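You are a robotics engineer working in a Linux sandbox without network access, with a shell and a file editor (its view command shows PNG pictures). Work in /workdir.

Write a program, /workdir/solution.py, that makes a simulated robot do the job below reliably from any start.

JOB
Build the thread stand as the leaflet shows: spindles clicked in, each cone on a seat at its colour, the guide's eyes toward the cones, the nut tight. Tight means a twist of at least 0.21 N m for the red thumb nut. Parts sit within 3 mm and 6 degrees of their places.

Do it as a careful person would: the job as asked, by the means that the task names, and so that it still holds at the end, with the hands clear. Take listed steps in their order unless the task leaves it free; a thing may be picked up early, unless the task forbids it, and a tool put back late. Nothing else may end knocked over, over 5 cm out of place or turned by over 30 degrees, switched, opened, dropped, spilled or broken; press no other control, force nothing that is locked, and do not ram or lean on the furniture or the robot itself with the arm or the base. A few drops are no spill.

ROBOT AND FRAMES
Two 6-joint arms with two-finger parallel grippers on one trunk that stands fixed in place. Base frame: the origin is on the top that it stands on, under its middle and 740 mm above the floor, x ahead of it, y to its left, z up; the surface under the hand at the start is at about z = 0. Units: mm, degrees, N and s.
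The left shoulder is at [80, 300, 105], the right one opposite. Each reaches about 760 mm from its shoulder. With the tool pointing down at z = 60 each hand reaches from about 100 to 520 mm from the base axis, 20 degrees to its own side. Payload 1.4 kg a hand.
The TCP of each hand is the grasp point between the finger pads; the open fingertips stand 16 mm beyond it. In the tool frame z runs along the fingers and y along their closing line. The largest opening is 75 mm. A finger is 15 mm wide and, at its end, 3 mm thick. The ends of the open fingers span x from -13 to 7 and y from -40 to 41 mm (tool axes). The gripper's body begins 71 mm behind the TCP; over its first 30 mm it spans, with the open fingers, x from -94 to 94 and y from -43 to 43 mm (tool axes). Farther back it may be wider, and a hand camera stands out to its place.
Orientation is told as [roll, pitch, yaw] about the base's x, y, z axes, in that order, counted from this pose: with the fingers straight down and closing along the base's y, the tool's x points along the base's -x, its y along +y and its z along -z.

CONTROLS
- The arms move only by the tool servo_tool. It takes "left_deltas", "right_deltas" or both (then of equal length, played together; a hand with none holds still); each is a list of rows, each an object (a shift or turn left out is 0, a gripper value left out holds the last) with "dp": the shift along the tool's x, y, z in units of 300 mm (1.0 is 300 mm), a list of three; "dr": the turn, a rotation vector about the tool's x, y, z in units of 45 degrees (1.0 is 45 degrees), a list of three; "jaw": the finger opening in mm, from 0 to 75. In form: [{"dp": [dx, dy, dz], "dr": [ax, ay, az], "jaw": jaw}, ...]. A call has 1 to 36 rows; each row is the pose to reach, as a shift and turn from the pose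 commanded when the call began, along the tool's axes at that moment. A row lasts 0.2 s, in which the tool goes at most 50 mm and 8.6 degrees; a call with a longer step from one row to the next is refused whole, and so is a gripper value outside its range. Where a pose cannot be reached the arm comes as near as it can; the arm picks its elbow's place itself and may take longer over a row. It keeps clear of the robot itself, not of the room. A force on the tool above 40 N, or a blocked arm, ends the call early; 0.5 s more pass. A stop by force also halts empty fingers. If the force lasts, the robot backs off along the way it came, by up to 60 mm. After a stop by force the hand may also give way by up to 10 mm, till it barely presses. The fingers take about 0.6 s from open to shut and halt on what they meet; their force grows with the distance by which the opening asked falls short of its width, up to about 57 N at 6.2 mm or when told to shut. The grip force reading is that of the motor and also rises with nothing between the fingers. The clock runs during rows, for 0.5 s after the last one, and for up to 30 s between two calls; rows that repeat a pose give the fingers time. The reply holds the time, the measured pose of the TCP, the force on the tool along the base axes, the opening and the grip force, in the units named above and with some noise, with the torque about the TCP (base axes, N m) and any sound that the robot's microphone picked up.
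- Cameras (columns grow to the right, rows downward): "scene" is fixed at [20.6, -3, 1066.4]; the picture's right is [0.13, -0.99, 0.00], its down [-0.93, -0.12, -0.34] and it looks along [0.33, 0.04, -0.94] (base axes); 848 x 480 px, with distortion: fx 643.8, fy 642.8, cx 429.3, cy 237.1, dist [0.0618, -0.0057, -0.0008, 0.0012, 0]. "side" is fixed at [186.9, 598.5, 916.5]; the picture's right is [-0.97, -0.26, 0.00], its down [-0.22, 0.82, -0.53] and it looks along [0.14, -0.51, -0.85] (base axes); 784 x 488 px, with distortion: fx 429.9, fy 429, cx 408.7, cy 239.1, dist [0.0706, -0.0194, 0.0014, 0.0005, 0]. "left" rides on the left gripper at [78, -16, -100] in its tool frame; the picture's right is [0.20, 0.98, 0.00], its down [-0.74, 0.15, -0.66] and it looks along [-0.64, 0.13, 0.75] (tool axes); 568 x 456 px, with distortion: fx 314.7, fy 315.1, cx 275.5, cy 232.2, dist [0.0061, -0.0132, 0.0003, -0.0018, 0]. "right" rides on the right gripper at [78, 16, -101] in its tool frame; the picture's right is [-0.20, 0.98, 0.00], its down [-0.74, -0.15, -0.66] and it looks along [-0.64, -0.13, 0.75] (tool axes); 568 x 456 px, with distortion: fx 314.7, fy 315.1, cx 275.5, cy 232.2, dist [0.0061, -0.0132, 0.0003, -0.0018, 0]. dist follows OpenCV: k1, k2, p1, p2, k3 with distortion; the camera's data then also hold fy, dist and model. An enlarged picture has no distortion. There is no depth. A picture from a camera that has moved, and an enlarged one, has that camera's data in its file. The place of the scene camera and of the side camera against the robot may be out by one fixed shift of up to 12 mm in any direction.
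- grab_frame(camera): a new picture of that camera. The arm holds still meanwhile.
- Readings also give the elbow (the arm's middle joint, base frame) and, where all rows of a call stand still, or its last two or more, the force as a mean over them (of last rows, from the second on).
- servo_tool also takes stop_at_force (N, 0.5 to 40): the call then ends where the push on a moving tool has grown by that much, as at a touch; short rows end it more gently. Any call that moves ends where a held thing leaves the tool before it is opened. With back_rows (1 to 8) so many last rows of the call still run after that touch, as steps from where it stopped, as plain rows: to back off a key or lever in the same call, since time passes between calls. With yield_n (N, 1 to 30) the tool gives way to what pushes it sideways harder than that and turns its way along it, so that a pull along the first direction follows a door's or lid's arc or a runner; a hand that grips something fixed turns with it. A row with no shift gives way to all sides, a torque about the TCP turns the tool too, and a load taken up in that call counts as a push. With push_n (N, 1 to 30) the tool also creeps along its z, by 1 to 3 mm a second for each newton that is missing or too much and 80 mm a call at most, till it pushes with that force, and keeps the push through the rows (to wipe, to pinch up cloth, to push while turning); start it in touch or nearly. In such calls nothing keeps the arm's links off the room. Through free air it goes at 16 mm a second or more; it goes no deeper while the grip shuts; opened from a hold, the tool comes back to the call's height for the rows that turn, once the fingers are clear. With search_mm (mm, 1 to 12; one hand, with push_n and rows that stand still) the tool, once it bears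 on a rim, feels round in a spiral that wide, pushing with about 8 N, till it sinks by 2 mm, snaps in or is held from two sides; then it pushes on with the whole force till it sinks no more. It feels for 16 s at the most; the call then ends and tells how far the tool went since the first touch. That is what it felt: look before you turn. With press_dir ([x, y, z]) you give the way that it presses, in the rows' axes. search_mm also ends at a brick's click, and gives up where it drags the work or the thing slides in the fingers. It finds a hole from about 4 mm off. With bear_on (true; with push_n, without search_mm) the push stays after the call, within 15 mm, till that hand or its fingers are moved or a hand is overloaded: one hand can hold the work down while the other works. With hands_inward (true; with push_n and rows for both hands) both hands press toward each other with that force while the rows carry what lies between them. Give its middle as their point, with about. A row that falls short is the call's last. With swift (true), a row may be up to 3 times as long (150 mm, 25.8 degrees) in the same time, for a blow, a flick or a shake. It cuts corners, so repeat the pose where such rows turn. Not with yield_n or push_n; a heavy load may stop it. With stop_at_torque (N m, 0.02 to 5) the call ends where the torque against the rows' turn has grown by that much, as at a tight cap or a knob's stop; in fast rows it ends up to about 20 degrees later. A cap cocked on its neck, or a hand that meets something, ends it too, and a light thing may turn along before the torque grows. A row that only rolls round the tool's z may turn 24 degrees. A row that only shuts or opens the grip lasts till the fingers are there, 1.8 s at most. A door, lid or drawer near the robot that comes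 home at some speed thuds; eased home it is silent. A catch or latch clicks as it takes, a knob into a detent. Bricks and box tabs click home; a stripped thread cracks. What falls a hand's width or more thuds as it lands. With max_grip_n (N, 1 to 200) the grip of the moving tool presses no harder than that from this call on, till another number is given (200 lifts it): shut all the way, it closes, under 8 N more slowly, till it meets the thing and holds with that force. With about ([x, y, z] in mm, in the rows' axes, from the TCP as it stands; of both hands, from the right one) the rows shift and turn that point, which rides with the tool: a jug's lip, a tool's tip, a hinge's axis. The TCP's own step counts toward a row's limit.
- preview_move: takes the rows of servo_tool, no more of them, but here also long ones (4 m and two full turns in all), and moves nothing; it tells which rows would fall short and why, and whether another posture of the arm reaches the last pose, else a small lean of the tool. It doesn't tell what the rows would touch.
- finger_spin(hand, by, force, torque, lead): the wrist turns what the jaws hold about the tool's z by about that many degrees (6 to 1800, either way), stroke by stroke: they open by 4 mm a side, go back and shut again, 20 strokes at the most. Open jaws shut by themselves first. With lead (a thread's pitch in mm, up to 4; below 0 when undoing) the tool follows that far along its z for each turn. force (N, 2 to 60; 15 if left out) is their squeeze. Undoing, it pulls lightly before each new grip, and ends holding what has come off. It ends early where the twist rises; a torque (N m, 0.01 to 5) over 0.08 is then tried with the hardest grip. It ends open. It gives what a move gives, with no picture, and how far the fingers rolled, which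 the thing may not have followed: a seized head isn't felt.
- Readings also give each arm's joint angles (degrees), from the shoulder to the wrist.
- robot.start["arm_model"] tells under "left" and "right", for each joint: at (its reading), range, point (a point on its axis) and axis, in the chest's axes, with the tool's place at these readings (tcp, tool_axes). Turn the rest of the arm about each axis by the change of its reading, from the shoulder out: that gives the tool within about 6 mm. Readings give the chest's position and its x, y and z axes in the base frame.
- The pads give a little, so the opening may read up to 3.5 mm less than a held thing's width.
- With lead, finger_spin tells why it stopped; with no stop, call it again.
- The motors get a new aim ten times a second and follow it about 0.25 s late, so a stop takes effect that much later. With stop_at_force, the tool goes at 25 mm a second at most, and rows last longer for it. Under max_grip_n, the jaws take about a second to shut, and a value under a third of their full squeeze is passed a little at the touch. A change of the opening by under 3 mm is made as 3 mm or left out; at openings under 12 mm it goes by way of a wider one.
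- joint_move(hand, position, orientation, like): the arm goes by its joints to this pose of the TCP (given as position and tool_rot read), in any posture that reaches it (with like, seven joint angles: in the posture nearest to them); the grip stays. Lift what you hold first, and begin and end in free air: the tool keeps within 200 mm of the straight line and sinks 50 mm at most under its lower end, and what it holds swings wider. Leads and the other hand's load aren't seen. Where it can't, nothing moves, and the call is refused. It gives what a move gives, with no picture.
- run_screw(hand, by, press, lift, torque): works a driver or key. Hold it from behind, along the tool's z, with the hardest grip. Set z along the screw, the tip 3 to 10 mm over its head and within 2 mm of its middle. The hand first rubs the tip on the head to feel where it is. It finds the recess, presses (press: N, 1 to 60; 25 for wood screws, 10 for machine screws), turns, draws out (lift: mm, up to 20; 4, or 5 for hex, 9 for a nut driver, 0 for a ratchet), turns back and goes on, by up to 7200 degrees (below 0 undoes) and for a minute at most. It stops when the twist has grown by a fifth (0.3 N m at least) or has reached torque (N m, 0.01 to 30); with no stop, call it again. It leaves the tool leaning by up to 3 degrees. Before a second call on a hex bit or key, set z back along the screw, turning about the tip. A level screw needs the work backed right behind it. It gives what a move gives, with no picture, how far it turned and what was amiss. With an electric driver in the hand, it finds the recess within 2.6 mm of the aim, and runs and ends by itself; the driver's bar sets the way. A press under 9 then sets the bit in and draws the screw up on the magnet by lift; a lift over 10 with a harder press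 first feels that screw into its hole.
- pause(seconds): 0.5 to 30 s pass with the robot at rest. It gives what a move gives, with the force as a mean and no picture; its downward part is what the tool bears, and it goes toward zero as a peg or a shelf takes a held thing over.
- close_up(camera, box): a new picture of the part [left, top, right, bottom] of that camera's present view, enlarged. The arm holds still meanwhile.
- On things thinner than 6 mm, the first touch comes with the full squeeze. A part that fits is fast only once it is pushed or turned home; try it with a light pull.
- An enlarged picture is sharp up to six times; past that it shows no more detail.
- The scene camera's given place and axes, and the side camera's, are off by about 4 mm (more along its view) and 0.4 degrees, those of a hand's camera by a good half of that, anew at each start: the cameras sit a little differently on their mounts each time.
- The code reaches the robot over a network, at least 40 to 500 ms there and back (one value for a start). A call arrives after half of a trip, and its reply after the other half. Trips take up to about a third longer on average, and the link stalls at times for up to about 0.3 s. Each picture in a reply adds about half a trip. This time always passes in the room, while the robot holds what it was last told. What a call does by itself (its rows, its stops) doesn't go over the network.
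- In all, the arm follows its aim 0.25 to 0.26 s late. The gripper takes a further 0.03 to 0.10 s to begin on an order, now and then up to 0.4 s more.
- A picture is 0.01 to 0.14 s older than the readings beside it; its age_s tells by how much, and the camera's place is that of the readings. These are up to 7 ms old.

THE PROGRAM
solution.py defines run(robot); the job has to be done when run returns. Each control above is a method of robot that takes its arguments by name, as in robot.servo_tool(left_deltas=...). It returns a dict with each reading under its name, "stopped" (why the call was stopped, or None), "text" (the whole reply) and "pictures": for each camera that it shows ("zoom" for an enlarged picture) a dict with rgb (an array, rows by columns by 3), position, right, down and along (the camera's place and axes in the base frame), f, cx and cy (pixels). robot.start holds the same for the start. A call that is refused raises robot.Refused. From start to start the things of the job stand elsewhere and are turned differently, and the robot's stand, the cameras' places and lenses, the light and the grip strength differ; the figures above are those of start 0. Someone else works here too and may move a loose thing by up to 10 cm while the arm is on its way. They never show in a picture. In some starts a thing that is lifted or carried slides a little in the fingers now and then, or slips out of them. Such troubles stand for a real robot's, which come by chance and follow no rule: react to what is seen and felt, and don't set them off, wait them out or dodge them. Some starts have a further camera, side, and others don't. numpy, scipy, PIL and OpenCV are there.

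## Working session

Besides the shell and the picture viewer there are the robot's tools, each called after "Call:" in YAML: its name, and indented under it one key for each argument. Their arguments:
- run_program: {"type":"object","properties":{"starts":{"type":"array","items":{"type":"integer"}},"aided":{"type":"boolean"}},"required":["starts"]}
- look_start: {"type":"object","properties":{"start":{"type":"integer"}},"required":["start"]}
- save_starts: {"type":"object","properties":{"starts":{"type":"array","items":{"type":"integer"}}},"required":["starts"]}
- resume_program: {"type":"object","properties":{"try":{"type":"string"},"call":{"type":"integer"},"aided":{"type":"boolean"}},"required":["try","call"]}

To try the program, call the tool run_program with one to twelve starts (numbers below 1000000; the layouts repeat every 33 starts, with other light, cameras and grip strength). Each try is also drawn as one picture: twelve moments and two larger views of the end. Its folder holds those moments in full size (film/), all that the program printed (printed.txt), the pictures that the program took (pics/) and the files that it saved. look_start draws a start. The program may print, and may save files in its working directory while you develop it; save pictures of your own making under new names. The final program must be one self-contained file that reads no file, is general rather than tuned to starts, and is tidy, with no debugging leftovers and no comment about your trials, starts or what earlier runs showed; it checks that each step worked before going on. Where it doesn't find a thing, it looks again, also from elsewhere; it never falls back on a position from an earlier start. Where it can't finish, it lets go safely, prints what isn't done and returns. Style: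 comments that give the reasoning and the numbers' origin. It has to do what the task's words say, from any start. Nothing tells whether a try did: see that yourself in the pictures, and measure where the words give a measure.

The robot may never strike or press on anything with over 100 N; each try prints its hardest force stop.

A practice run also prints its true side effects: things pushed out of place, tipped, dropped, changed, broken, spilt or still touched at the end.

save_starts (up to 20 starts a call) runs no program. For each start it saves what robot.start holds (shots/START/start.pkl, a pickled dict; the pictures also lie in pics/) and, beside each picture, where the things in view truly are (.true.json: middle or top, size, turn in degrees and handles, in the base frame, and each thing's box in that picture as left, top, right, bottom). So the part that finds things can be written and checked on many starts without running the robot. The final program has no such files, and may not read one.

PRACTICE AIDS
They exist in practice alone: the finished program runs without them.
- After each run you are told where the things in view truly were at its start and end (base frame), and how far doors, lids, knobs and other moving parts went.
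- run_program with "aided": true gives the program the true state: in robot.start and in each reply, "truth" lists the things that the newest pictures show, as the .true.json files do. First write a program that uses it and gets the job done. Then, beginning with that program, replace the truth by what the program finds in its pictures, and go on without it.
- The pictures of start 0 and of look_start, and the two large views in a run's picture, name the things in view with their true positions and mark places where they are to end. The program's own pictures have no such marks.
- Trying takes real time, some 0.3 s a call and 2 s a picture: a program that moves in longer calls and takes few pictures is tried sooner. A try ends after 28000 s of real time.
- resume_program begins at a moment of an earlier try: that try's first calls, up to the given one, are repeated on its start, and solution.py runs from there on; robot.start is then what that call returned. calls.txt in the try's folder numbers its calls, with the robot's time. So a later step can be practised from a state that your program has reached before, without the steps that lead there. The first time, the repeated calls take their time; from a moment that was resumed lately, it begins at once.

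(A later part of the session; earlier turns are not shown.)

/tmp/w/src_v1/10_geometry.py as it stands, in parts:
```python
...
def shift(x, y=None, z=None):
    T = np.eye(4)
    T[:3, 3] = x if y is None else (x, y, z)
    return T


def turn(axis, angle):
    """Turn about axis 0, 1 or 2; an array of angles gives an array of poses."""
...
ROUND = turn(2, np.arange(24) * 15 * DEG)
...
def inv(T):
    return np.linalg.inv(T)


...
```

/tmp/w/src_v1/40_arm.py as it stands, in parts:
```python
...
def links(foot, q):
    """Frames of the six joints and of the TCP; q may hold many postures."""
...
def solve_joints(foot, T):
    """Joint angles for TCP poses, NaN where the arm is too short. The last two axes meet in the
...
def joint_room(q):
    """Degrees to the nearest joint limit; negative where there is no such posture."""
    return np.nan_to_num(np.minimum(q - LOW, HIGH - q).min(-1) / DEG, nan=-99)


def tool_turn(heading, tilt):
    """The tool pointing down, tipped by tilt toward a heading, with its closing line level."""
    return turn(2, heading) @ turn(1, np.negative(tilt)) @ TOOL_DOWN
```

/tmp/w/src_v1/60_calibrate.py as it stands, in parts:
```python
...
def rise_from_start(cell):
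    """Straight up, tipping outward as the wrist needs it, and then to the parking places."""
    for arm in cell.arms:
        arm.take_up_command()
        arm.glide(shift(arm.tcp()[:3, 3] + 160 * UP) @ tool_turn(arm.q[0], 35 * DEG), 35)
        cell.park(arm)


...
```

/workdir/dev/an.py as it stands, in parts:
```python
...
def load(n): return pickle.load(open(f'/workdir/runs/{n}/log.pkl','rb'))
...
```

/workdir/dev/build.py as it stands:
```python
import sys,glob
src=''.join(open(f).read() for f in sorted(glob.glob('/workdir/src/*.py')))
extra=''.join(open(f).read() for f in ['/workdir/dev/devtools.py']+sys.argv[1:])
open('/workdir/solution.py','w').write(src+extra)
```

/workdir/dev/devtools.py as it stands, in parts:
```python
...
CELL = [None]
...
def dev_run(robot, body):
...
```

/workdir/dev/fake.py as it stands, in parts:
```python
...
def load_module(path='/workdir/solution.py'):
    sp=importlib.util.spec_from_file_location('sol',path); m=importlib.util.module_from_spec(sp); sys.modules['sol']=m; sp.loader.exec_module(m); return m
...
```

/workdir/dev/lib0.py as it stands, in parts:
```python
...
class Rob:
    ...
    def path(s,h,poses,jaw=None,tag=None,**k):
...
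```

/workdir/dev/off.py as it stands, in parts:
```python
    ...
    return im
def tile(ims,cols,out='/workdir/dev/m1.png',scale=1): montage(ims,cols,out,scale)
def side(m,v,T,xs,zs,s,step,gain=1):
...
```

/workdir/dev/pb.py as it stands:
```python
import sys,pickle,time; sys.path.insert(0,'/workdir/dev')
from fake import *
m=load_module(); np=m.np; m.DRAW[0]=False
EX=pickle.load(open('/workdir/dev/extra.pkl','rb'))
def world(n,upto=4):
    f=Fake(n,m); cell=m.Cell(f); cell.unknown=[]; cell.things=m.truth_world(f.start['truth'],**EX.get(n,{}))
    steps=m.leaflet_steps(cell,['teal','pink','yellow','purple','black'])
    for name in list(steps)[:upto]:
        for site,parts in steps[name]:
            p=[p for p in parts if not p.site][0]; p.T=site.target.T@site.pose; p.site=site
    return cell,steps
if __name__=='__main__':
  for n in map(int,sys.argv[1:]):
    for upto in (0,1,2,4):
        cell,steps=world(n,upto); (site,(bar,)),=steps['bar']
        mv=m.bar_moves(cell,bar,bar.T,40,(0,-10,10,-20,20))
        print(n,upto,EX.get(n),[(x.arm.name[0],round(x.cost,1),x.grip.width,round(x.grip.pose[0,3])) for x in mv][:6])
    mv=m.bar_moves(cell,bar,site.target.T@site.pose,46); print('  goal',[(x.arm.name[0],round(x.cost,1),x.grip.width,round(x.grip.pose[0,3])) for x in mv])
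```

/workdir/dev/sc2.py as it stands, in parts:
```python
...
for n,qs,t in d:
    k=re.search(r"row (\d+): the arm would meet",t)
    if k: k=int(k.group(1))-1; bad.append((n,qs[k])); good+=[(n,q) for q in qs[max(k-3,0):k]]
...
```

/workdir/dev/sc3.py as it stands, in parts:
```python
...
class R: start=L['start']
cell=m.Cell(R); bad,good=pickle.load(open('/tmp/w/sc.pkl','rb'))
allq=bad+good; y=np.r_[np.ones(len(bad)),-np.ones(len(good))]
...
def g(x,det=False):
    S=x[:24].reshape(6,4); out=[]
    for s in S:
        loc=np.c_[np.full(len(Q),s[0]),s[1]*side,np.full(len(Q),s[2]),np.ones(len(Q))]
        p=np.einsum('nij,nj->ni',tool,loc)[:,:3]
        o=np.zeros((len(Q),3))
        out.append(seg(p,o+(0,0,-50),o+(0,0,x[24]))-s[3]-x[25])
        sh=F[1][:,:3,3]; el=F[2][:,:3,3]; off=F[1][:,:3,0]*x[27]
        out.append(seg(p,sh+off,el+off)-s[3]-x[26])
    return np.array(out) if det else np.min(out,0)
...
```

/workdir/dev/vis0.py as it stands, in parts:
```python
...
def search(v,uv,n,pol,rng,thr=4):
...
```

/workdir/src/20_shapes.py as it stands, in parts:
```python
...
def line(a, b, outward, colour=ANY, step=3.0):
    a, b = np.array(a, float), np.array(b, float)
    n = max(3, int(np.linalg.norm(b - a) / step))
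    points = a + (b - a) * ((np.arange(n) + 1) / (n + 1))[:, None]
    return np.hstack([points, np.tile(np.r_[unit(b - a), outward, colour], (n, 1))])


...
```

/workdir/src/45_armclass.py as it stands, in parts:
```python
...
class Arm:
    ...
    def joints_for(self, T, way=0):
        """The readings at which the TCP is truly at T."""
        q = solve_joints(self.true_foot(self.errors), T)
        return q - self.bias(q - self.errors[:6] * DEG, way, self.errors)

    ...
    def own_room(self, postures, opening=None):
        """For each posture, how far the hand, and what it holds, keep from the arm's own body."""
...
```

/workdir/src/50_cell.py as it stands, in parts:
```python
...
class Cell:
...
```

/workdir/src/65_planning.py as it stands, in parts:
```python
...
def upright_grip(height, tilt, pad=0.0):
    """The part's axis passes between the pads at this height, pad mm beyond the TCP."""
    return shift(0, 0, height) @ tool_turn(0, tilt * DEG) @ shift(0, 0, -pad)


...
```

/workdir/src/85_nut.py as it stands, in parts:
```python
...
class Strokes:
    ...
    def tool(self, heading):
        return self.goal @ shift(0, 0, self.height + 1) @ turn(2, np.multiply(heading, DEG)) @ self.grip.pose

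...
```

```bash
cd /workdir; cat > /tmp/w/a3.py <<'E'
import sys; sys.path.insert(0,'/workdir/dev')
from pb import *
DEG=m.DEG; m.FAR=200
cell,steps=world(6,1); arm=cell.arms[1]
for shape,mk,w in ((m.SEAT,lambda t:m.upright_grip(20,t,6),25),(m.CONE,lambda t:m.upright_grip(72,t,4),40)):
  for r in (90,108,120,137):
    print('r',r)
    for t in (-45,-30,-15,0,10,20,30,40,55):
        tools=m.shift(80+r,-300,0)@m.ROUND@mk(t)
        q=arm.joints_for(np.stack([tools@m.shift(0,0,-40),tools,m.shift(0,0,30)@tools],1)); jr=m.joint_room(q).min(1); ok=np.flatnonzero(jr>3)
        if len(ok):
            g=np.array([arm.own_room(q[k],w+17) for k in ok]); k=g.min(1).argmax()
            print('   t',t,'n',len(ok),'best head',ok[k]*15,'own',g[k].round(),'q',(q[ok[k],1]/DEG).round())
E
python3 /tmp/w/a3.py
```

```text
r 90
   t -45 n 22 best head 285 own [-15 -17 -20] q [-45.  16. 136.  68. -21.  22.]
   t -30 n 21 best head 300 own [-15 -18 -14] q [-32.   4. 137.  65. -14.  25.]
   t -15 n 21 best head 300 own [-16 -25 -21] q [-26. -13. 143.  62.  -8.  33.]
   t 0 n 19 best head 315 own [-23 -33 -26] q [-12. -26. 147.  59.  -0.  33.]
   t 10 n 15 best head 330 own [-36 -37 -37] q [ -3. -37. 150.  57.   4.  26.]
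   t 20 n 13 best head 75 own [-43 -47 -45] q [ -9. -39. 151.  65. -20. -84.]
   t 30 n 11 best head 75 own [-41 -51 -46] q [ -25.  -35.  151.   69.  -29. -102.]
r 108
   t -45 n 16 best head 285 own [-6 -7 -6] q [-41.  18. 133.  68. -23.  25.]
   t -30 n 21 best head 300 own [-6 -8 -6] q [-30.   7. 134.  65. -15.  27.]
   t -15 n 21 best head 300 own [-1 -6 -6] q [-24.  -9. 140.  60.  -9.  35.]
   t 0 n 17 best head 315 own [-12 -19 -14] q [-11. -21. 144.  57.  -0.  34.]
   t 10 n 15 best head 315 own [-23 -31 -22] q [ -4. -31. 148.  55.   7.  41.]
   t 20 n 13 best head 90 own [-18 -32 -23] q [ -8. -30. 147.  65. -20. -98.]
   t 30 n 11 best head 75 own [-26 -37 -33] q [-22. -30. 149.  65. -30. -98.]
   t 40 n 9 best head 60 own [-45 -43 -46] q [-37. -33. 153.  65. -40. -99.]
r 120
   t -45 n 16 best head 285 own [-1 -1 -1] q [-39.  19. 131.  68. -24.  27.]
   t -30 n 21 best head 285 own [7 5 1] q [-35.   4. 136.  63. -19.  36.]
   t -15 n 19 best head 300 own [3 0 4] q [-22.  -6. 138.  60.  -9.  37.]
   t 0 n 17 best head 315 own [ -8 -12  -8] q [-10. -18. 142.  55.  -0.  35.]
   t 10 n 15 best head 315 own [-11 -20 -10] q [ -4. -28. 146.  53.   7.  41.]
   t 20 n 13 best head 90 own [ -6 -21 -11] q [ -7. -27. 146.  63. -20. -98.]
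   t 30 n 11 best head 75 own [-15 -27 -21] q [-20. -27. 148.  62. -30. -96.]
   t 40 n 9 best head 60 own [-35 -37 -37] q [-33. -31. 152.  61. -40. -94.]
r 137
   t -45 n 14 best head 285 own [8 8 8] q [-37.  21. 128.  68. -26.  29.]
   t -30 n 21 best head 285 own [16 15 17] q [-32.   7. 133.  62. -20.  39.]
   t -15 n 19 best head 285 own [20 10 13] q [-25.  -7. 138.  58. -11.  49.]
   t 0 n 17 best head 300 own [15  5 12] q [-12. -16. 140.  55.  -0.  48.]
   t 10 n 15 best head 90 own [ 7 -7  3] q [  5. -23. 144.  58. -10. -85.]
   t 20 n 13 best head 90 own [ 9 -3  6] q [ -6. -22. 143.  60. -20. -97.]
   t 30 n 11 best head 75 own [  0 -12  -4] q [-18. -23. 145.  59. -30. -93.]
   t 40 n 9 best head 60 own [-24 -24 -23] q [-29. -28. 150.  56. -40. -89.]
   t 55 n 4 best head 345 own [-51 -48 -49] q [ 34. -81. 170.  47.  38.  33.]
r 90
   t -15 n 13 best head 315 own [-14 -20 -17] q [-20. -14. 132.  75.  -6.  25.]
   t 0 n 13 best head 315 own [-15 -26 -20] q [-12. -29. 136.  72.  -0.  33.]
   t 10 n 11 best head 315 own [-26 -32 -24] q [ -5. -38. 139.  70.   6.  40.]
   t 20 n 9 best head 330 own [-35 -40 -26] q [  5. -48. 143.  68.  11.  33.]
   t 30 n 5 best head 330 own [-41 -44 -34] q [ 19. -56. 146.  69.  22.  45.]
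   t 40 n 1 best head 0 own [-71 -70 -71] q [  0. -76. 151.  64.   0.  -0.]
r 108
   t -45 n 2 best head 120 own [-46 -51 -45] q [ 68. -11. 148.  74.  34. -42.]
   t -30 n 6 best head 90 own [-18 -26 -20] q [ 44. -10. 136.  75.  21. -42.]
   t -15 n 17 best head 300 own [  3 -10  -4] q [-24. -14. 131.  74.  -9.  35.]
   t 0 n 15 best head 315 own [ -4 -10  -5] q [-11. -24. 134.  70.  -0.  34.]
   t 10 n 13 best head 315 own [-14 -16  -9] q [ -4. -33. 137.  67.   7.  41.]
   t 20 n 11 best head 75 own [-19 -26 -20] q [ -8. -35. 138.  73. -20. -82.]
   t 30 n 9 best head 330 own [-32 -36 -25] q [ 15. -51. 145.  63.  21.  41.]
   t 40 n 5 best head 330 own [-43 -42 -32] q [ 31. -57. 148.  66.  34.  54.]
r 120
   t -45 n 6 best head 105 own [-22 -30 -26] q [ 55.  -2. 140.  74.  33. -40.]
   t -30 n 8 best head 90 own [ -7 -16 -12] q [ 41.  -9. 135.  74.  22. -45.]
   t -15 n 19 best head 300 own [10  3  8] q [-22. -11. 129.  73.  -9.  37.]
   t 0 n 17 best head 300 own [ 0 -5 -2] q [-13. -23. 133.  69.  -0.  47.]
   t 10 n 15 best head 315 own [-3 -5 -2] q [ -4. -30. 136.  66.   7.  41.]
   t 20 n 11 best head 75 own [-10 -15 -12] q [ -7. -32. 137.  71. -20. -81.]
   t 30 n 9 best head 60 own [-21 -27 -19] q [-19. -36. 140.  70. -29. -78.]
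   t 40 n 7 best head 330 own [-35 -37 -33] q [ 27. -55. 148.  61.  33.  50.]
r 137
   t -45 n 6 best head 105 own [-11 -17 -17] q [ 51.  -1. 138.  72.  35. -44.]
   t -30 n 12 best head 285 own [20 13 13] q [-32.   0. 127.  75. -20.  39.]
   t -15 n 19 best head 300 own [20 14 18] q [-21.  -8. 126.  72. -10.  39.]
   t 0 n 17 best head 300 own [13 13 13] q [-12. -19. 131.  68.  -0.  48.]
   t 10 n 15 best head 90 own [8 5 8] q [  5. -26. 134.  70. -10. -85.]
   t 20 n 13 best head 90 own [8 7 7] q [ -6. -25. 133.  73. -20. -97.]
   t 30 n 11 best head 75 own [ 4 -2  2] q [-17. -26. 135.  72. -30. -93.]
   t 40 n 9 best head 60 own [-12 -20 -10] q [-29. -31. 140.  69. -40. -88.]
   t 55 n 2 best head 345 own [-59 -49 -59] q [ 32. -74. 158.  51.  37.  32.]
```

```bash
cd /workdir; cat > dev/x13.py <<'E'
def body(robot):
    cell = CELL[0] = Cell(robot); DRAW[0] = False
    rise_from_start(cell); out = []; rng = np.random.default_rng(2); t0 = time.time()
    while len(out) < 900 and time.time() - t0 < 700:
        arm = cell.arms[1] if len(out) % 4 else cell.arms[0]
        az = arm.aim[0] + rng.uniform(-20, 20) * DEG; z = rng.choice([14, 14, 30, 68, 68, 100, 130, 170]); tilt = rng.uniform(-50, 60); head = rng.uniform(-180, 180)
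        rs = np.linspace(230, 60, 69)
        tools = np.array([arm.foot @ turn(2, az) @ shift(r, 0, z) @ tool_turn(head * DEG, tilt * DEG) for r in rs])
        qs = solve_joints(arm.foot, tools); ok = joint_room(qs) > 1
        if not ok[:12].all(): continue
        qs = qs[:np.argmin(ok) if not ok.all() else len(ok)]
        errs = arm.errors; arm.errors = errs * 0; own = arm.own_room(qs, 40); arm.errors = errs
        if own[0] < 15 or own.min() > 0: continue
        k = max(np.argmax(own < 15) - 1, 0); fine = qs[k:k + 29]
        qs = np.vstack([np.linspace(arm.aim, qs[0], 7)[1:], fine]); jaw = float(rng.choice([10, 42, 42, 57, 75]))
        rows = [{"dp": (T[:3, 3] / 300).tolist(), "dr": (Rotation.from_matrix(T[:3, :3]).as_rotvec() / (45 * DEG)).tolist(), "jaw": jaw}
                for T in inv(links(arm.foot, arm.aim)[-1]) @ links(arm.foot, qs)[-1]]
        try: text = robot.r.preview_move(**{arm.name + "_deltas": rows})['text']
        except robot.Refused as e: text = 'REFUSED ' + str(e)
        out.append((arm.name, qs, text, jaw, rs[k:k + 29], (z, tilt, head)))
    pickle.dump(out, open('prev.pkl', 'wb')); print(len(out))
def run(robot): dev_run(robot, body)
E
python3 dev/build.py dev/xlib.py dev/x13.py
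```

```text
(no output)
```

Call:
run_program:
  starts: [0]

```text
start 0: the program ran to its end; ended at 295 s after 906 calls; force stops 0; side effects: none; picture: runs/027_start0/film.png
truly, at the start (base frame, mm): thread stand base middle [357.0, 2.0, 20.0], turned -89.0 degrees; grey cone seat middle [178.0, -227.0, 17.0], turned 94.0 degrees; teal thread cone middle [331.0, 472.0, 50.0], turned -114.0 degrees; grey cone seat middle [260.0, -235.0, 17.0], turned -137.0 degrees; pink thread cone middle [358.0, 299.0, 50.0], turned -67.0 degrees; grey cone seat middle [232.0, -405.0, 17.0], turned 169.0 degrees; yellow thread cone middle [191.0, 31.0, 50.0], turned 11.0 degrees; grey cone seat middle [435.0, -250.0, 17.0], turned 90.0 degrees; purple thread cone middle [332.0, 385.0, 50.0], turned 79.0 degrees; grey cone seat middle [328.0, -360.0, 17.0], turned 111.0 degrees; black thread cone middle [240.0, 336.0, 50.0], turned -149.0 degrees; square mast middle [485.0, -415.0, 104.0], turned -90.0 degrees; thread guide bar middle [487.0, 250.0, 20.0], turned -90.0 degrees; steel spindle middle [485.0, -205.0, 57.0], turned 90.0 degrees; steel spindle middle [485.0, -247.0, 57.0], turned 90.0 degrees; steel spindle middle [485.0, -289.0, 57.0], turned 90.0 degrees
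truly, at the end (base frame, mm): thread stand base middle [357.0, 2.0, 20.0], turned -89.0 degrees; grey cone seat middle [178.0, -227.0, 17.0], turned 94.0 degrees; teal thread cone middle [331.0, 472.0, 50.0], turned -114.0 degrees; grey cone seat middle [260.0, -235.0, 17.0], turned -137.0 degrees; pink thread cone middle [358.0, 299.0, 50.0], turned -67.0 degrees; grey cone seat middle [232.0, -405.0, 17.0], turned 169.0 degrees; yellow thread cone middle [191.0, 31.0, 50.0], turned 11.0 degrees; grey cone seat middle [435.0, -250.0, 17.0], turned 90.0 degrees; purple thread cone middle [332.0, 385.0, 50.0], turned 79.0 degrees; grey cone seat middle [328.0, -360.0, 17.0], turned 111.0 degrees; black thread cone middle [240.0, 336.0, 50.0], turned -149.0 degrees; square mast middle [485.0, -415.0, 104.0], turned -90.0 degrees; thread guide bar middle [487.0, 250.0, 20.0], turned -90.0 degrees; steel spindle middle [485.0, -205.0, 57.0], turned 90.0 degrees; steel spindle middle [485.0, -247.0, 57.0], turned 90.0 degrees; steel spindle middle [485.0, -289.0, 57.0], turned 90.0 degrees
900
calls 6 clock 14 real 319 cpu 35
```

```bash
cd /workdir; cat > dev/sc4.py <<'E'
import sys,pickle,re,collections; sys.path.insert(0,'/workdir/dev')
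from fake import *
m=load_module(); np=m.np; m.FAR=200
d=pickle.load(open('/workdir/runs/027_start0/prev.pkl','rb'))
c=collections.Counter(re.sub(r'row [\d, ]+\(','(',re.sub(r'[-\d.]+ (mm|deg)','N',re.sub(r'row \d+:','row:',x[2])))[:200] for x in d)
for k,v in c.most_common(8): print(v,k)
B=[]; G=[]
for n,qs,t,jaw,rs,p in d:
    k=re.search(r"row (\d+): the arm would meet",t)
    if k:
        k=int(k.group(1))-1
        if k>=8: B.append((n,qs[k],qs[k-1],jaw,rs[k-6],p))
    elif 'every' in t: G.append((n,qs[-1],jaw,rs[-1],p))
print(len(B),len(G)); pickle.dump((B,G),open('/tmp/w/sc4.pkl','wb'))
for z in (14,30,68,100):
    L=sorted([(b[4],round(b[5][1]),round(b[5][2]),b[3],b[0][0]) for b in B if b[5][0]==z]+[(g[3],round(g[4][1]),round(g[4][2]),g[2],'ok') for g in G if g[4][0]==z]); print(z,[tuple(map(lambda v:v if isinstance(v,str) else round(float(v)),x)) for x in L[:22]])
E
python3 dev/sc4.py
```

```text
409 every row is in reach
181 right hand would fall short: (row: the arm would meet the robot's body; short by N and Nrees; no clear posture reaches the last pose from here)
61 left hand would fall short: (row: the arm would meet the robot's body; short by N and Nrees; no clear posture reaches the last pose from here)
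4 right hand would fall short: (row: the arm would meet the robot's body; short by N and Nrees; no clear posture reaches the last pose from here; it does with the tool turned by [5.0, 14.0, 0.0] degrees
2 right hand would fall short: (row: the arm would meet the robot's body; short by N and Nrees; no clear posture reaches the last pose from here; it does with the tool turned by [9.0, 12.0, 0.0] degrees
2 right hand would fall short: (row: the arm would meet the robot's body; short by N and Nrees; no clear posture reaches the last pose from here; it does with the tool turned by [-10.0, 11.0, 0.0] degre
2 right hand would fall short: (row: the arm would meet the robot's body; short by N and Nrees; no clear posture reaches the last pose from here; it does with the tool turned by [-7.0, 12.0, -6.0] degre
2 right hand would fall short: (row: the arm would meet the robot's body; short by N and Nrees; no clear posture reaches the last pose from here; it does with the tool turned by [10.0, 8.0, -7.0] degree
490 409
14 [(108, -43, -35, 42, 'ok'), (108, -43, -33, 10, 'ok'), (110, -38, -17, 75, 'ok'), (110, -35, -15, 75, 'ok'), (110, -34, -27, 42, 'ok'), (110, -33, -30, 10, 'ok'), (110, 40, -83, 42, 'ok'), (112, -41, 29, 42, 'ok'), (112, -37, 7, 10, 'ok'), (112, -35, -5, 42, 'ok'), (112, -33, -18, 75, 'ok'), (112, -33, 99, 42, 'r'), (112, -32, 101, 57, 'ok'), (112, -31, -14, 75, 'ok'), (115, -38, 32, 42, 'ok'), (115, -34, -39, 42, 'r'), (115, -33, -105, 75, 'ok'), (115, -31, 7, 10, 'ok'), (115, -30, 4, 42, 'ok'), (115, -29, -24, 75, 'r'), (115, -17, 88, 57, 'r'), (115, -12, -90, 42, 'l')]
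30 [(110, -33, 45, 57, 'ok'), (110, 32, 95, 75, 'ok'), (110, 42, -82, 42, 'ok'), (112, -37, -57, 42, 'r'), (115, -2, 61, 75, 'l'), (118, -40, 27, 57, 'ok'), (118, -39, 105, 42, 'r'), (118, -36, 15, 42, 'ok'), (118, -33, -17, 57, 'ok'), (118, -32, -28, 57, 'r'), (118, -32, -14, 57, 'r'), (118, -32, 22, 10, 'ok'), (118, -30, 100, 42, 'r'), (120, -42, -35, 75, 'r'), (120, -35, 1, 42, 'ok'), (120, -28, -18, 10, 'ok'), (120, -21, -51, 10, 'r'), (120, -18, 87, 75, 'r'), (120, -17, -31, 42, 'ok'), (120, -9, 75, 57, 'r'), (122, -19, -25, 10, 'ok'), (122, -8, 83, 42, 'r')]
68 [(98, -17, 56, 42, 'l'), (98, 35, -88, 57, 'ok'), (100, 38, -86, 10, 'ok'), (102, -29, 59, 57, 'ok'), (102, -19, 63, 57, 'l'), (110, -35, 66, 42, 'l'), (112, -6, -63, 42, 'r'), (112, 10, -53, 57, 'r'), (112, 13, -51, 42, 'r'), (118, -36, 64, 42, 'l'), (118, -25, -89, 10, 'r'), (118, -25, -87, 75, 'r'), (118, -24, 90, 10, 'l'), (118, -21, 89, 42, 'l'), (118, -20, -89, 10, 'r'), (118, -20, -85, 10, 'r'), (118, -20, 77, 75, 'ok'), (118, -19, 39, 75, 'l'), (118, -16, 85, 57, 'r'), (118, -11, 80, 75, 'r'), (118, -8, 69, 57, 'ok'), (118, -3, -72, 42, 'r')]
100 [(88, 33, 84, 75, 'ok'), (95, 22, -107, 42, 'ok'), (95, 35, -74, 42, 'ok'), (95, 42, -75, 10, 'ok'), (98, -8, -49, 42, 'r'), (98, 39, -71, 57, 'ok'), (98, 47, -73, 75, 'ok'), (100, -8, -54, 57, 'r'), (102, -30, -75, 42, 'r'), (102, -26, -68, 75, 'r'), (102, 0, -45, 75, 'ok'), (102, 6, 46, 42, 'ok'), (102, 9, -57, 42, 'r'), (102, 19, -54, 42, 'r'), (105, -22, -82, 42, 'r'), (105, -22, 71, 42, 'l'), (105, -18, 66, 75, 'l'), (105, -17, -46, 42, 'ok'), (105, -16, -67, 75, 'r'), (105, -16, 88, 75, 'r'), (105, -11, 88, 57, 'r'), (108, -28, 87, 42, 'r')]
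```

```bash
cd /workdir; cat > dev/sc5.py <<'E'
import sys,pickle,re; sys.path.insert(0,'/workdir/dev')
from fake import *
from scipy.optimize import least_squares
m=load_module(); np=m.np; np.set_printoptions(suppress=True,linewidth=170)
B,G=pickle.load(open('/tmp/w/sc4.pkl','rb')); bad,good=pickle.load(open('/tmp/w/sc.pkl','rb'))
d=pickle.load(open('/workdir/runs/027_start0/prev.pkl','rb'))
rows=[(b[0],b[1],b[3],1) for b in B]+[(b[0],b[2],b[3],-1) for b in B]+[(x[0],q,x[3],-1) for x in d if 'every' in x[2] for q in x[1][6::4]]+[(n,q,75,1) for n,q in bad]+[(n,q,75,-1) for n,q in good]
Q=np.array([r[1] for r in rows]); side=np.array([1 if r[0]=='right' else -1 for r in rows]); jaw=np.array([r[2] for r in rows]); y=np.array([r[3] for r in rows])
F=m.links(np.eye(4),Q); tool=F[-1]
pickle.dump((Q,side,jaw,y,len(B)),open('/tmp/w/sc5.pkl','wb'))
import matplotlib; matplotlib.use('Agg'); import matplotlib.pyplot as P
fig,ax=P.subplots(2,3,figsize=(15,9)); n=len(B)
for a,(name,loc) in zip(ax.flat,dict(tcp=(0,0,0),cam=(85,16,-112),back=(-90,0,-80),mid=(-44,0,-100),wrist=(-44,0,-166),front=(0,0,-80)).items()):
    p=np.einsum('nij,nj->ni',tool,np.c_[np.full(len(Q),loc[0]),loc[1]*side,np.full(len(Q),loc[2]),np.ones(len(Q))])[:,:3]
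    r=np.hypot(p[:,0],p[:,1]); a.plot(r[y<0],p[y<0,2],'g.',ms=2); a.plot(r[:n],p[:n,2],'r.',ms=4); a.set_title(name); a.set_aspect('equal'); a.set_xlim(0,300); a.set_ylim(0,330)
P.tight_layout(); P.savefig('/workdir/dev/m1.png',dpi=75)
E
python3 dev/sc5.py
```

```text
Traceback (most recent call last):
  File "/workdir/dev/sc5.py", line 11, in <module>
    import matplotlib; matplotlib.use('Agg'); import matplotlib.pyplot as P
    ^^^^^^^^^^^^^^^^^
ModuleNotFoundError: No module named 'matplotlib'
```

```bash
cd /workdir; python3 - <<'E'
s=open('dev/sc5.py').read()
s=s[:s.index('import matplotlib')]+'''
n=len(B); ims=[]
for name,loc in dict(tcp=(0,0,0),cam=(85,16,-112),back=(-90,0,-80),mid=(-44,0,-100),wrist=(-44,0,-166),front=(0,0,-80)).items():
    p=np.einsum('nij,nj->ni',tool,np.c_[np.full(len(Q),loc[0]),loc[1]*side,np.full(len(Q),loc[2]),np.ones(len(Q))])[:,:3]
    r=np.hypot(p[:,0],p[:,1]); im=np.full((495,450,3),255,np.uint8)
    for g in range(0,330,50): cv2.line(im,(int(g*1.5),0),(int(g*1.5),495),(220,220,220)); cv2.line(im,(0,494-int(g*1.5)),(450,494-int(g*1.5)),(220,220,220))
    for i in np.flatnonzero(y<0): cv2.circle(im,(int(r[i]*1.5),494-int(p[i,2]*1.5)),1,(0,170,0),-1)
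    for i in range(n): cv2.circle(im,(int(r[i]*1.5),494-int(p[i,2]*1.5)),1,(0,0,255),-1)
    cv2.putText(im,name,(10,20),0,.6,(0,0,0)); ims.append(im)
cv2.imwrite('/workdir/dev/m1.png',np.vstack([np.hstack(ims[:3]),np.hstack(ims[3:])]))
'''
open('dev/sc5.py','w').write(s)
E
python3 dev/sc5.py
```

```text
(no output)
```

View /workdir/dev/m1.png

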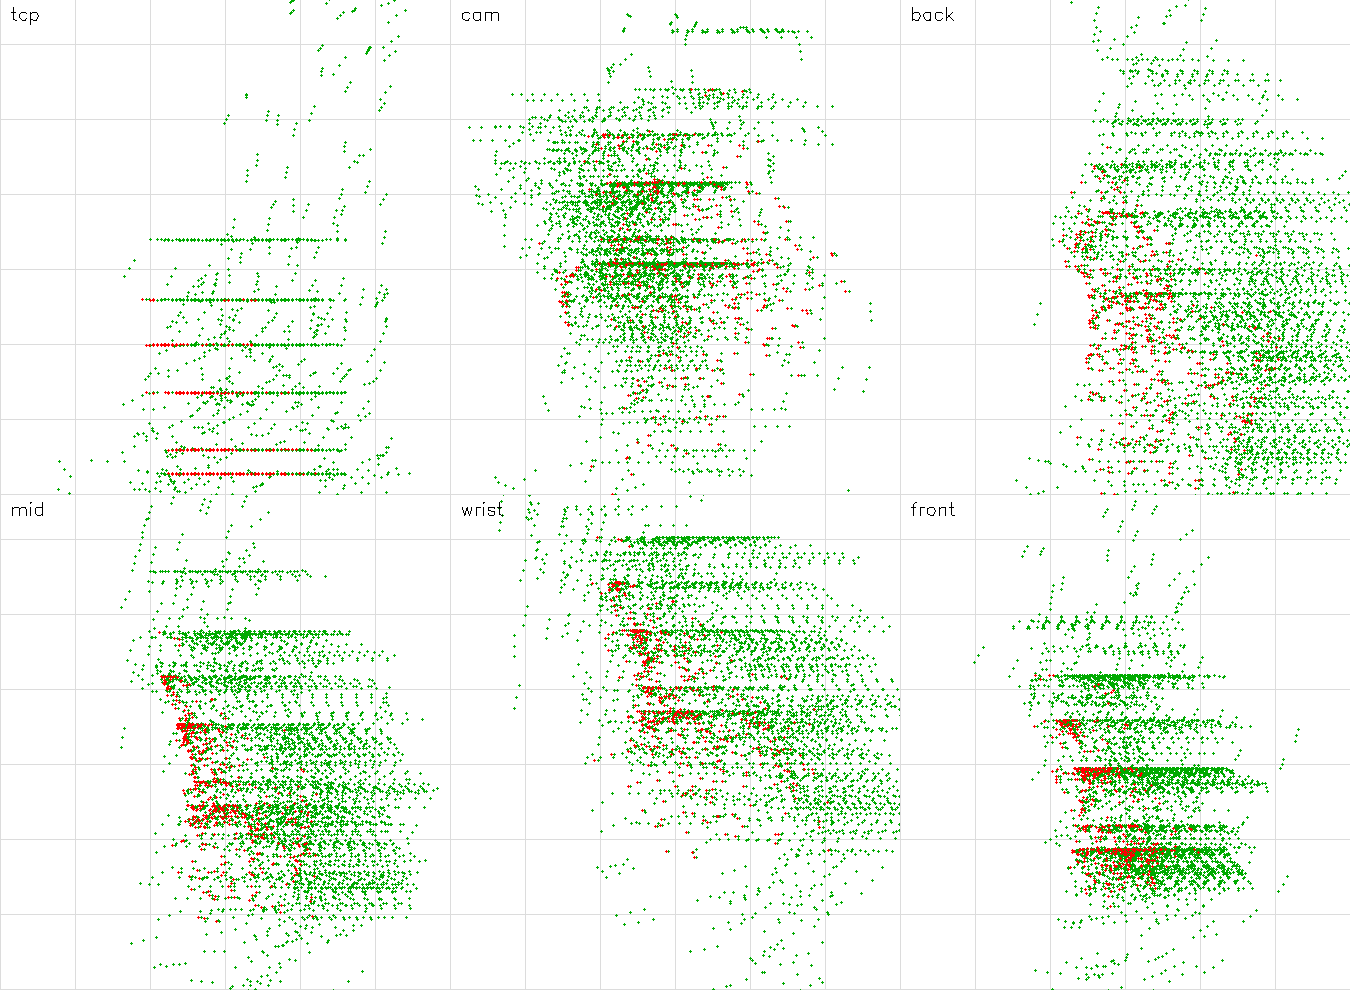

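```bash
cd /workdir; cat > dev/sc6.py <<'E'
import sys,pickle,re; sys.path.insert(0,'/workdir/dev')
from fake import *
from scipy.optimize import least_squares
m=load_module(); np=m.np; np.set_printoptions(suppress=True,linewidth=170)
Q,side,jaw,y,n=pickle.load(open('/tmp/w/sc5.pkl','rb'))
F=m.links(np.eye(4),Q); tool=F[-1]
def seg(p,a,b):
    d=b-a; t=np.clip(((p-a)*d).sum(-1)/(d*d).sum(-1),0,1); return np.linalg.norm(p-a-t[...,None]*d,axis=-1)
S0=np.array([[85,16,-112,25],[-80,0,-80,35],[-10,0,-85,35],[0,0,0,25],[-44,0,-130,35],[-44,0,-190,35],[-44,30,-85,25],[-44,-30,-85,25],[-20,0,-40,30],[-70,0,-50,25]],float); K=len(S0)
def g(x,det=False):
    S=x[:4*K].reshape(K,4); b=x[4*K:]; out=[]
    for s in S:
        p=tool[:,:3,3]+tool[:,:3,0]*s[0]+tool[:,:3,1]*(s[1]*side)[:,None]+tool[:,:3,2]*s[2]
        r=np.hypot(p[:,0],p[:,1])
        out.append(np.hypot(r,np.maximum(p[:,2]-b[0],0))-s[3]-b[1])
        out.append(np.hypot(np.maximum(r-b[2],0),np.maximum(p[:,2]-b[3],0))+np.minimum(np.maximum(r-b[2],p[:,2]-b[3]),0)-s[3])
    return np.array(out) if det else np.min(out,0)
x0=np.r_[S0.ravel(),110,80,110,20]
f=lambda x:np.r_[np.maximum(y*g(x)+0.5,0),0.05*(x-x0)]
r=least_squares(f,x0,loss='soft_l1',f_scale=2,max_nfev=150); x=r.x; print(x[:4*K].reshape(K,4).round(),x[4*K:].round())
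G=g(x); print('boundary resid pct',np.percentile(G[:n],[1,5,25,50,75,95,99]).round(1),'good',np.sort(G[y<0])[:12].round()); print(np.bincount(g(x,1).argmin(0)[y>0],minlength=2*K).reshape(K,2).T)
for i in np.argsort(-np.abs(G[:n]))[:25]:
    T=tool[i]; print(round(G[i],1),g(x,1)[:,i].argmin(),T[:3,3].round(),'z',T[:3,2].round(2),'x',T[:3,0].round(2),jaw[i],side[i],np.degrees(Q[i]).round())
E
time python3 dev/sc6.py
```

```text
[[  94.   21.  -92.   -7.]
 [ -55.   -8.  -44.  -45.]
 [   2.   23.  -77.   24.]
 [  46.  -38.    7.  -28.]
 [   5.   14. -138.  -47.]
 [ -33.    2. -197.   31.]
 [ -43.   32.  -72.   24.]
 [ -61. -116.  -57.  -36.]
 [  -4.   -1.  -52.   46.]
 [ -62.   22.  -37.   24.]] [92. 80. 80. 31.]
boundary resid pct [-28.1 -13.1  -3.4   1.5  11.   23.8  32.4] good [-88. -76. -64. -64. -62. -60. -58. -57. -55. -53. -53. -51.]
[[ 54   0  43  28   0   5  93 100 270  35]
 [  0   0   0   0   0   0   0   0   0   0]]
36.4 14 [  85. -141.   14.] z [ 0.53  0.25 -0.81] x [0.73 0.34 0.59] 75.0 1 [-100.    6.  142.   55.  -29.   49.]
35.4 16 [  80. -139.   14.] z [ 0.38  0.23 -0.89] x [0.77 0.46 0.45] 42.0 1 [-95.  -0. 142.  55. -21.  51.]
-35.3 14 [114. -67.  14.] z [-0.2  -0.17 -0.96] x [ 0.74  0.62 -0.27] 57.0 1 [-30. -27. 149.  63.  14. 111.]
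35.2 16 [  59. -135.   30.] z [ 0.44  0.41 -0.8 ] x [0.58 0.55 0.6 ] 42.0 1 [-100.   12.  132.   67.  -21.   31.]
35.0 16 [ 92. 128.  14.] z [ 0.59 -0.42 -0.69] x [ 0.57 -0.4   0.72] 57.0 -1 [ 98.  18. 137.  60.  32. -36.]
-34.5 14 [104. -86.  14.] z [-0.19 -0.1  -0.98] x [ 0.86  0.46 -0.22] 75.0 1 [-42. -27. 150.  62.  12. 110.]
33.2 16 [  72. -129.   14.] z [ 0.29  0.37 -0.88] x [0.55 0.69 0.47] 42.0 1 [-90.   7. 135.  60. -17.  35.]
-32.8 14 [  52. -143.   68.] z [ 0.48 -0.11 -0.87] x [ 0.85 -0.2   0.49] 42.0 1 [-119.  -26.  148.   67.  -28.   72.]
32.3 16 [  98. -117.   14.] z [ 0.5   0.47 -0.72] x [0.53 0.5  0.69] 10.0 1 [-92.  17. 137.  61. -29.  35.]
32.1 14 [ 116. -175.   14.] z [ 0.23 -0.02 -0.97] x [ 0.97 -0.1   0.23] 57.0 1 [-78. -17. 149.  44. -13. 108.]
31.9 4 [ 69. 163.  14.] z [ 0.71  0.07 -0.7 ] x [-0.69 -0.07 -0.72] 42.0 -1 [ 97. -19. 151.  49.  46.  92.]
31.9 14 [ 86. 147. 130.] z [ 0.46  0.16 -0.87] x [0.82 0.29 0.49] 10.0 -1 [104. -39. 139.  77.  29. -96.]
31.0 16 [  76. -127.   30.] z [ 0.54  0.44 -0.71] x [0.55 0.45 0.7 ] 42.0 1 [-100.   16.  134.   67.  -27.   32.]
-30.3 14 [  61. -137.   68.] z [ 0.4  -0.05 -0.91] x [ 0.91 -0.1   0.41] 42.0 1 [-110.  -28.  146.   68.  -23.   75.]
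30.2 16 [  51. -138.   30.] z [ 0.18  0.22 -0.96] x [0.62 0.73 0.28] 75.0 1 [-92.  -4. 136.  61. -10.  37.]
29.6 14 [127. 158.  14.] z [ 0.12  0.   -0.99] x [0.99 0.02 0.12] 42.0 -1 [  68.  -18.  147.   48.    6. -113.]
29.3 16 [  67. -126.   14.] z [ 0.2   0.34 -0.92] x [0.47 0.79 0.39] 10.0 1 [-86.   4. 136.  60. -13.  32.]
-29.1 14 [  74. -128.   68.] z [ 0.53  0.01 -0.85] x [0.85 0.01 0.53] 42.0 1 [-112.  -22.  147.   68.  -30.   64.]
28.4 14 [ 118. -168.   30.] z [ 0.24 -0.03 -0.97] x [ 0.96 -0.1   0.24] 42.0 1 [-78. -21. 148.  49. -13. 109.]
28.4 6 [ 54. 126.  30.] z [ 0.23 -0.5  -0.84] x [ 0.35 -0.76  0.55] 57.0 -1 [ 90.  13. 128.  70.  13. -21.]
28.3 6 [  51. -130.   68.] z [ 0.14  0.32 -0.94] x [0.38 0.86 0.34] 42.0 1 [-87.  -3. 127.  74.  -9.  25.]
28.1 14 [ 122. -168.   30.] z [ 0.27 -0.02 -0.96] x [ 0.96 -0.05  0.27] 42.0 1 [-78. -20. 147.  48. -15. 106.]
-28.0 14 [ 107. -112.  100.] z [ 0.66  0.11 -0.75] x [0.74 0.12 0.67] 75.0 1 [-104.  -20.  144.   76.  -38.   60.]
26.6 12 [  62. -153.   30.] z [ 0.69  0.07 -0.72] x [-0.72 -0.07 -0.69] 10.0 1 [ -97.  -15.  144.   64.  -42. -108.]
26.5 16 [  77. -111.   14.] z [ 0.19  0.47 -0.86] x [0.32 0.8  0.51] 57.0 1 [-82.  11. 134.  63. -15.  26.]
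real	0m13.026s
user	0m20.751s
sys	0m0.076s
```

View /workdir/start0/pics/000_side.png

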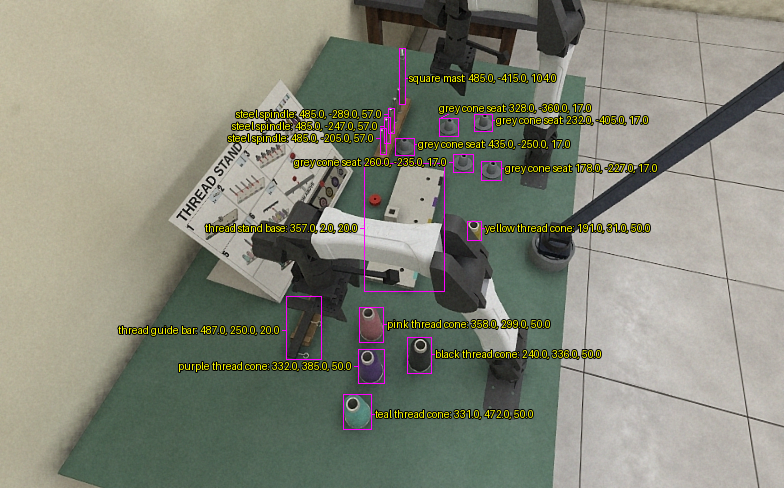

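```bash
cd /workdir; cat > dev/x13.py <<'E'
import re
def body(robot):
    cell = CELL[0] = Cell(robot); DRAW[0] = False
    rise_from_start(cell); out = []; rng = np.random.default_rng(3); t0 = time.time()
    def ask(arm, qs, jaw):
        qs = np.vstack([np.linspace(arm.aim, qs[0], 7)[1:], qs])
        rows = [{"dp": (T[:3, 3] / 300).tolist(), "dr": (Rotation.from_matrix(T[:3, :3]).as_rotvec() / (45 * DEG)).tolist(), "jaw": jaw}
                for T in inv(links(arm.foot, arm.aim)[-1]) @ links(arm.foot, qs)[-1]]
        try: text = robot.r.preview_move(**{arm.name + "_deltas": rows})['text']
        except robot.Refused as e: return -1
        k = re.search(r"row (\d+): the arm would meet", text)
        return int(k.group(1)) - 7 if k else (len(qs) - 6 if 'every' in text else -1)
    while len(out) < 800 and time.time() - t0 < 500:
        arm = cell.arms[1] if len(out) % 4 else cell.arms[0]
        az = arm.side * rng.uniform(-110, 75) * DEG; z = rng.choice([14, 14, 14, 30, 68, 68, 100, 130]); tilt = rng.uniform(-45, 60); head = rng.uniform(-180, 180)
        rs = np.r_[270, 250, 230, 215, 205, np.arange(196, 60, -5.5)]
        tools = np.array([arm.foot @ turn(2, az) @ shift(r, 0, z) @ tool_turn(head * DEG, tilt * DEG) for r in rs])
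        qs = solve_joints(arm.foot, tools); ok = joint_room(qs) > 1
        if not ok[:16].all(): continue
        qs = qs[:np.argmin(ok) if not ok.all() else len(ok)]; jaw = float(rng.choice([10, 42, 42, 57, 75]))
        k = ask(arm, qs, jaw)
        if k > 0: out.append((arm.name, qs, k, jaw, rs, (z, tilt, head, az / DEG)))
    pickle.dump(out, open('prev.pkl', 'wb')); print(len(out))
def run(robot): dev_run(robot, body)
E
python3 dev/build.py dev/xlib.py dev/x13.py
```

```text
(no output)
```

Call:
run_program:
  starts: [0,33]

```text
start 0: the program ran to its end; ended at 249 s after 848 calls; force stops 0; side effects: none; picture: runs/028_start0/film.png
truly, at the start (base frame, mm): thread stand base middle [357.0, 2.0, 20.0], turned -89.0 degrees; grey cone seat middle [178.0, -227.0, 17.0], turned 94.0 degrees; teal thread cone middle [331.0, 472.0, 50.0], turned -114.0 degrees; grey cone seat middle [260.0, -235.0, 17.0], turned -137.0 degrees; pink thread cone middle [358.0, 299.0, 50.0], turned -67.0 degrees; grey cone seat middle [232.0, -405.0, 17.0], turned 169.0 degrees; yellow thread cone middle [191.0, 31.0, 50.0], turned 11.0 degrees; grey cone seat middle [435.0, -250.0, 17.0], turned 90.0 degrees; purple thread cone middle [332.0, 385.0, 50.0], turned 79.0 degrees; grey cone seat middle [328.0, -360.0, 17.0], turned 111.0 degrees; black thread cone middle [240.0, 336.0, 50.0], turned -149.0 degrees; square mast middle [485.0, -415.0, 104.0], turned -90.0 degrees; thread guide bar middle [487.0, 250.0, 20.0], turned -90.0 degrees; steel spindle middle [485.0, -205.0, 57.0], turned 90.0 degrees; steel spindle middle [485.0, -247.0, 57.0], turned 90.0 degrees; steel spindle middle [485.0, -289.0, 57.0], turned 90.0 degrees
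truly, at the end (base frame, mm): thread stand base middle [357.0, 2.0, 20.0], turned -89.0 degrees; grey cone seat middle [178.0, -227.0, 17.0], turned 94.0 degrees; teal thread cone middle [331.0, 472.0, 50.0], turned -114.0 degrees; grey cone seat middle [260.0, -235.0, 17.0], turned -137.0 degrees; pink thread cone middle [358.0, 299.0, 50.0], turned -67.0 degrees; grey cone seat middle [232.0, -405.0, 17.0], turned 169.0 degrees; yellow thread cone middle [191.0, 31.0, 50.0], turned 11.0 degrees; grey cone seat middle [435.0, -250.0, 17.0], turned 90.0 degrees; purple thread cone middle [332.0, 385.0, 50.0], turned 79.0 degrees; grey cone seat middle [328.0, -360.0, 17.0], turned 111.0 degrees; black thread cone middle [240.0, 336.0, 50.0], turned -149.0 degrees; square mast middle [485.0, -415.0, 104.0], turned -90.0 degrees; thread guide bar middle [487.0, 250.0, 20.0], turned -90.0 degrees; steel spindle middle [485.0, -205.0, 57.0], turned 90.0 degrees; steel spindle middle [485.0, -247.0, 57.0], turned 90.0 degrees; steel spindle middle [485.0, -289.0, 57.0], turned 90.0 degrees
800
calls 6 clock 14 real 304 cpu 5

start 33: the program ran to its end; ended at 113 s after 848 calls; force stops 0; side effects: none; picture: runs/028_start33/film.png
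truly, at the start (base frame, mm): thread stand base middle [357.0, 2.0, 20.0], turned -89.0 degrees; grey cone seat middle [178.0, -227.0, 17.0], turned 94.0 degrees; teal thread cone middle [331.0, 472.0, 50.0], turned -114.0 degrees; grey cone seat middle [260.0, -235.0, 17.0], turned -137.0 degrees; pink thread cone middle [358.0, 299.0, 50.0], turned -67.0 degrees; grey cone seat middle [232.0, -405.0, 17.0], turned 169.0 degrees; yellow thread cone middle [191.0, 31.0, 50.0], turned 11.0 degrees; grey cone seat middle [435.0, -250.0, 17.0], turned 90.0 degrees; purple thread cone middle [332.0, 385.0, 50.0], turned 79.0 degrees; grey cone seat middle [328.0, -360.0, 17.0], turned 111.0 degrees; black thread cone middle [240.0, 336.0, 50.0], turned -149.0 degrees; square mast middle [485.0, -415.0, 104.0], turned -90.0 degrees; thread guide bar middle [487.0, 250.0, 20.0], turned -90.0 degrees; steel spindle middle [485.0, -205.0, 57.0], turned 90.0 degrees; steel spindle middle [485.0, -247.0, 57.0], turned 90.0 degrees; steel spindle middle [485.0, -289.0, 57.0], turned 90.0 degrees
truly, at the end (base frame, mm): thread stand base middle [357.0, 2.0, 20.0], turned -89.0 degrees; grey cone seat middle [178.0, -227.0, 17.0], turned 94.0 degrees; teal thread cone middle [331.0, 472.0, 50.0], turned -114.0 degrees; grey cone seat middle [260.0, -235.0, 17.0], turned -137.0 degrees; pink thread cone middle [358.0, 299.0, 50.0], turned -67.0 degrees; grey cone seat middle [232.0, -405.0, 17.0], turned 169.0 degrees; yellow thread cone middle [191.0, 31.0, 50.0], turned 11.0 degrees; grey cone seat middle [435.0, -250.0, 17.0], turned 90.0 degrees; purple thread cone middle [332.0, 385.0, 50.0], turned 79.0 degrees; grey cone seat middle [328.0, -360.0, 17.0], turned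 111.0 degrees; black thread cone middle [240.0, 336.0, 50.0], turned -149.0 degrees; square mast middle [485.0, -415.0, 104.0], turned -90.0 degrees; thread guide bar middle [487.0, 250.0, 20.0], turned -90.0 degrees; steel spindle middle [485.0, -205.0, 57.0], turned 90.0 degrees; steel spindle middle [485.0, -247.0, 57.0], turned 90.0 degrees; steel spindle middle [485.0, -289.0, 57.0], turned 90.0 degrees
800
calls 6 clock 13 real 223 cpu 5
```

```bash
cd /workdir; cat > dev/sc7.py <<'E'
import sys,pickle,re; sys.path.insert(0,'/workdir/dev')
from fake import *
from scipy.optimize import least_squares
m=load_module(); np=m.np; np.set_printoptions(suppress=True,linewidth=170)
a=pickle.load(open('/workdir/runs/028_start0/prev.pkl','rb')); b=pickle.load(open('/workdir/runs/028_start33/prev.pkl','rb'))
print('same',np.bincount([abs(x[2]-y[2]) for x,y in zip(a,b) if x[5]==y[5]]))
Q,side,jaw,y,n=pickle.load(open('/tmp/w/sc5.pkl','rb'))
rows=[]
for nm,qs,k,j,rs,p in a:
    s=1 if nm=='right' else -1
    if k<len(qs): rows.append((qs[k],s,j,1))
    rows+=[(qs[i],s,j,-1) for i in {k-1,max(k-4,0)}]
Q=np.vstack([Q,[r[0] for r in rows]]); side,jaw,y=(np.r_[v,[r[i] for r in rows]] for i,v in ((1,side),(2,jaw),(3,y)))
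pickle.dump((Q,side,jaw,y,n),open('/tmp/w/sc7.pkl','wb'))
tool=m.links(np.eye(4),Q)[-1]; ims=[]
for name,loc in dict(tcp=(0,0,0),cam=(85,16,-112),back=(-90,0,-80),mid=(-44,0,-100),finger=(-10,0,-40),front=(0,0,-80)).items():
    p=tool[:,:3,3]+tool[:,:3,0]*loc[0]+tool[:,:3,1]*(loc[1]*side)[:,None]+tool[:,:3,2]*loc[2]; im=np.full((800,400,3),255,np.uint8); p[:,1]*=side
    for g in range(-200,201,50): cv2.line(im,(int(100+g*1.8),0),(int(100+g*1.8),800),(220,220,220)); cv2.line(im,(0,400-int(g*1.8)),(400,400-int(g*1.8)),(220,220,220))
    for i in np.flatnonzero(p[:,2]<(140 if name!='tcp' else 40)): cv2.circle(im,(int(100+p[i,0]*1.8),400-int(p[i,1]*1.8)),1,(0,170,0) if y[i]<0 else (0,0,255),-1)
    cv2.putText(im,name,(10,20),0,.6,(0,0,0)); ims.append(im)
cv2.imwrite('/workdir/dev/m1.png',np.hstack([ims[k] for k in (0,2,3,5)]))
E
python3 dev/sc7.py
```

```text
same [787  13]
```

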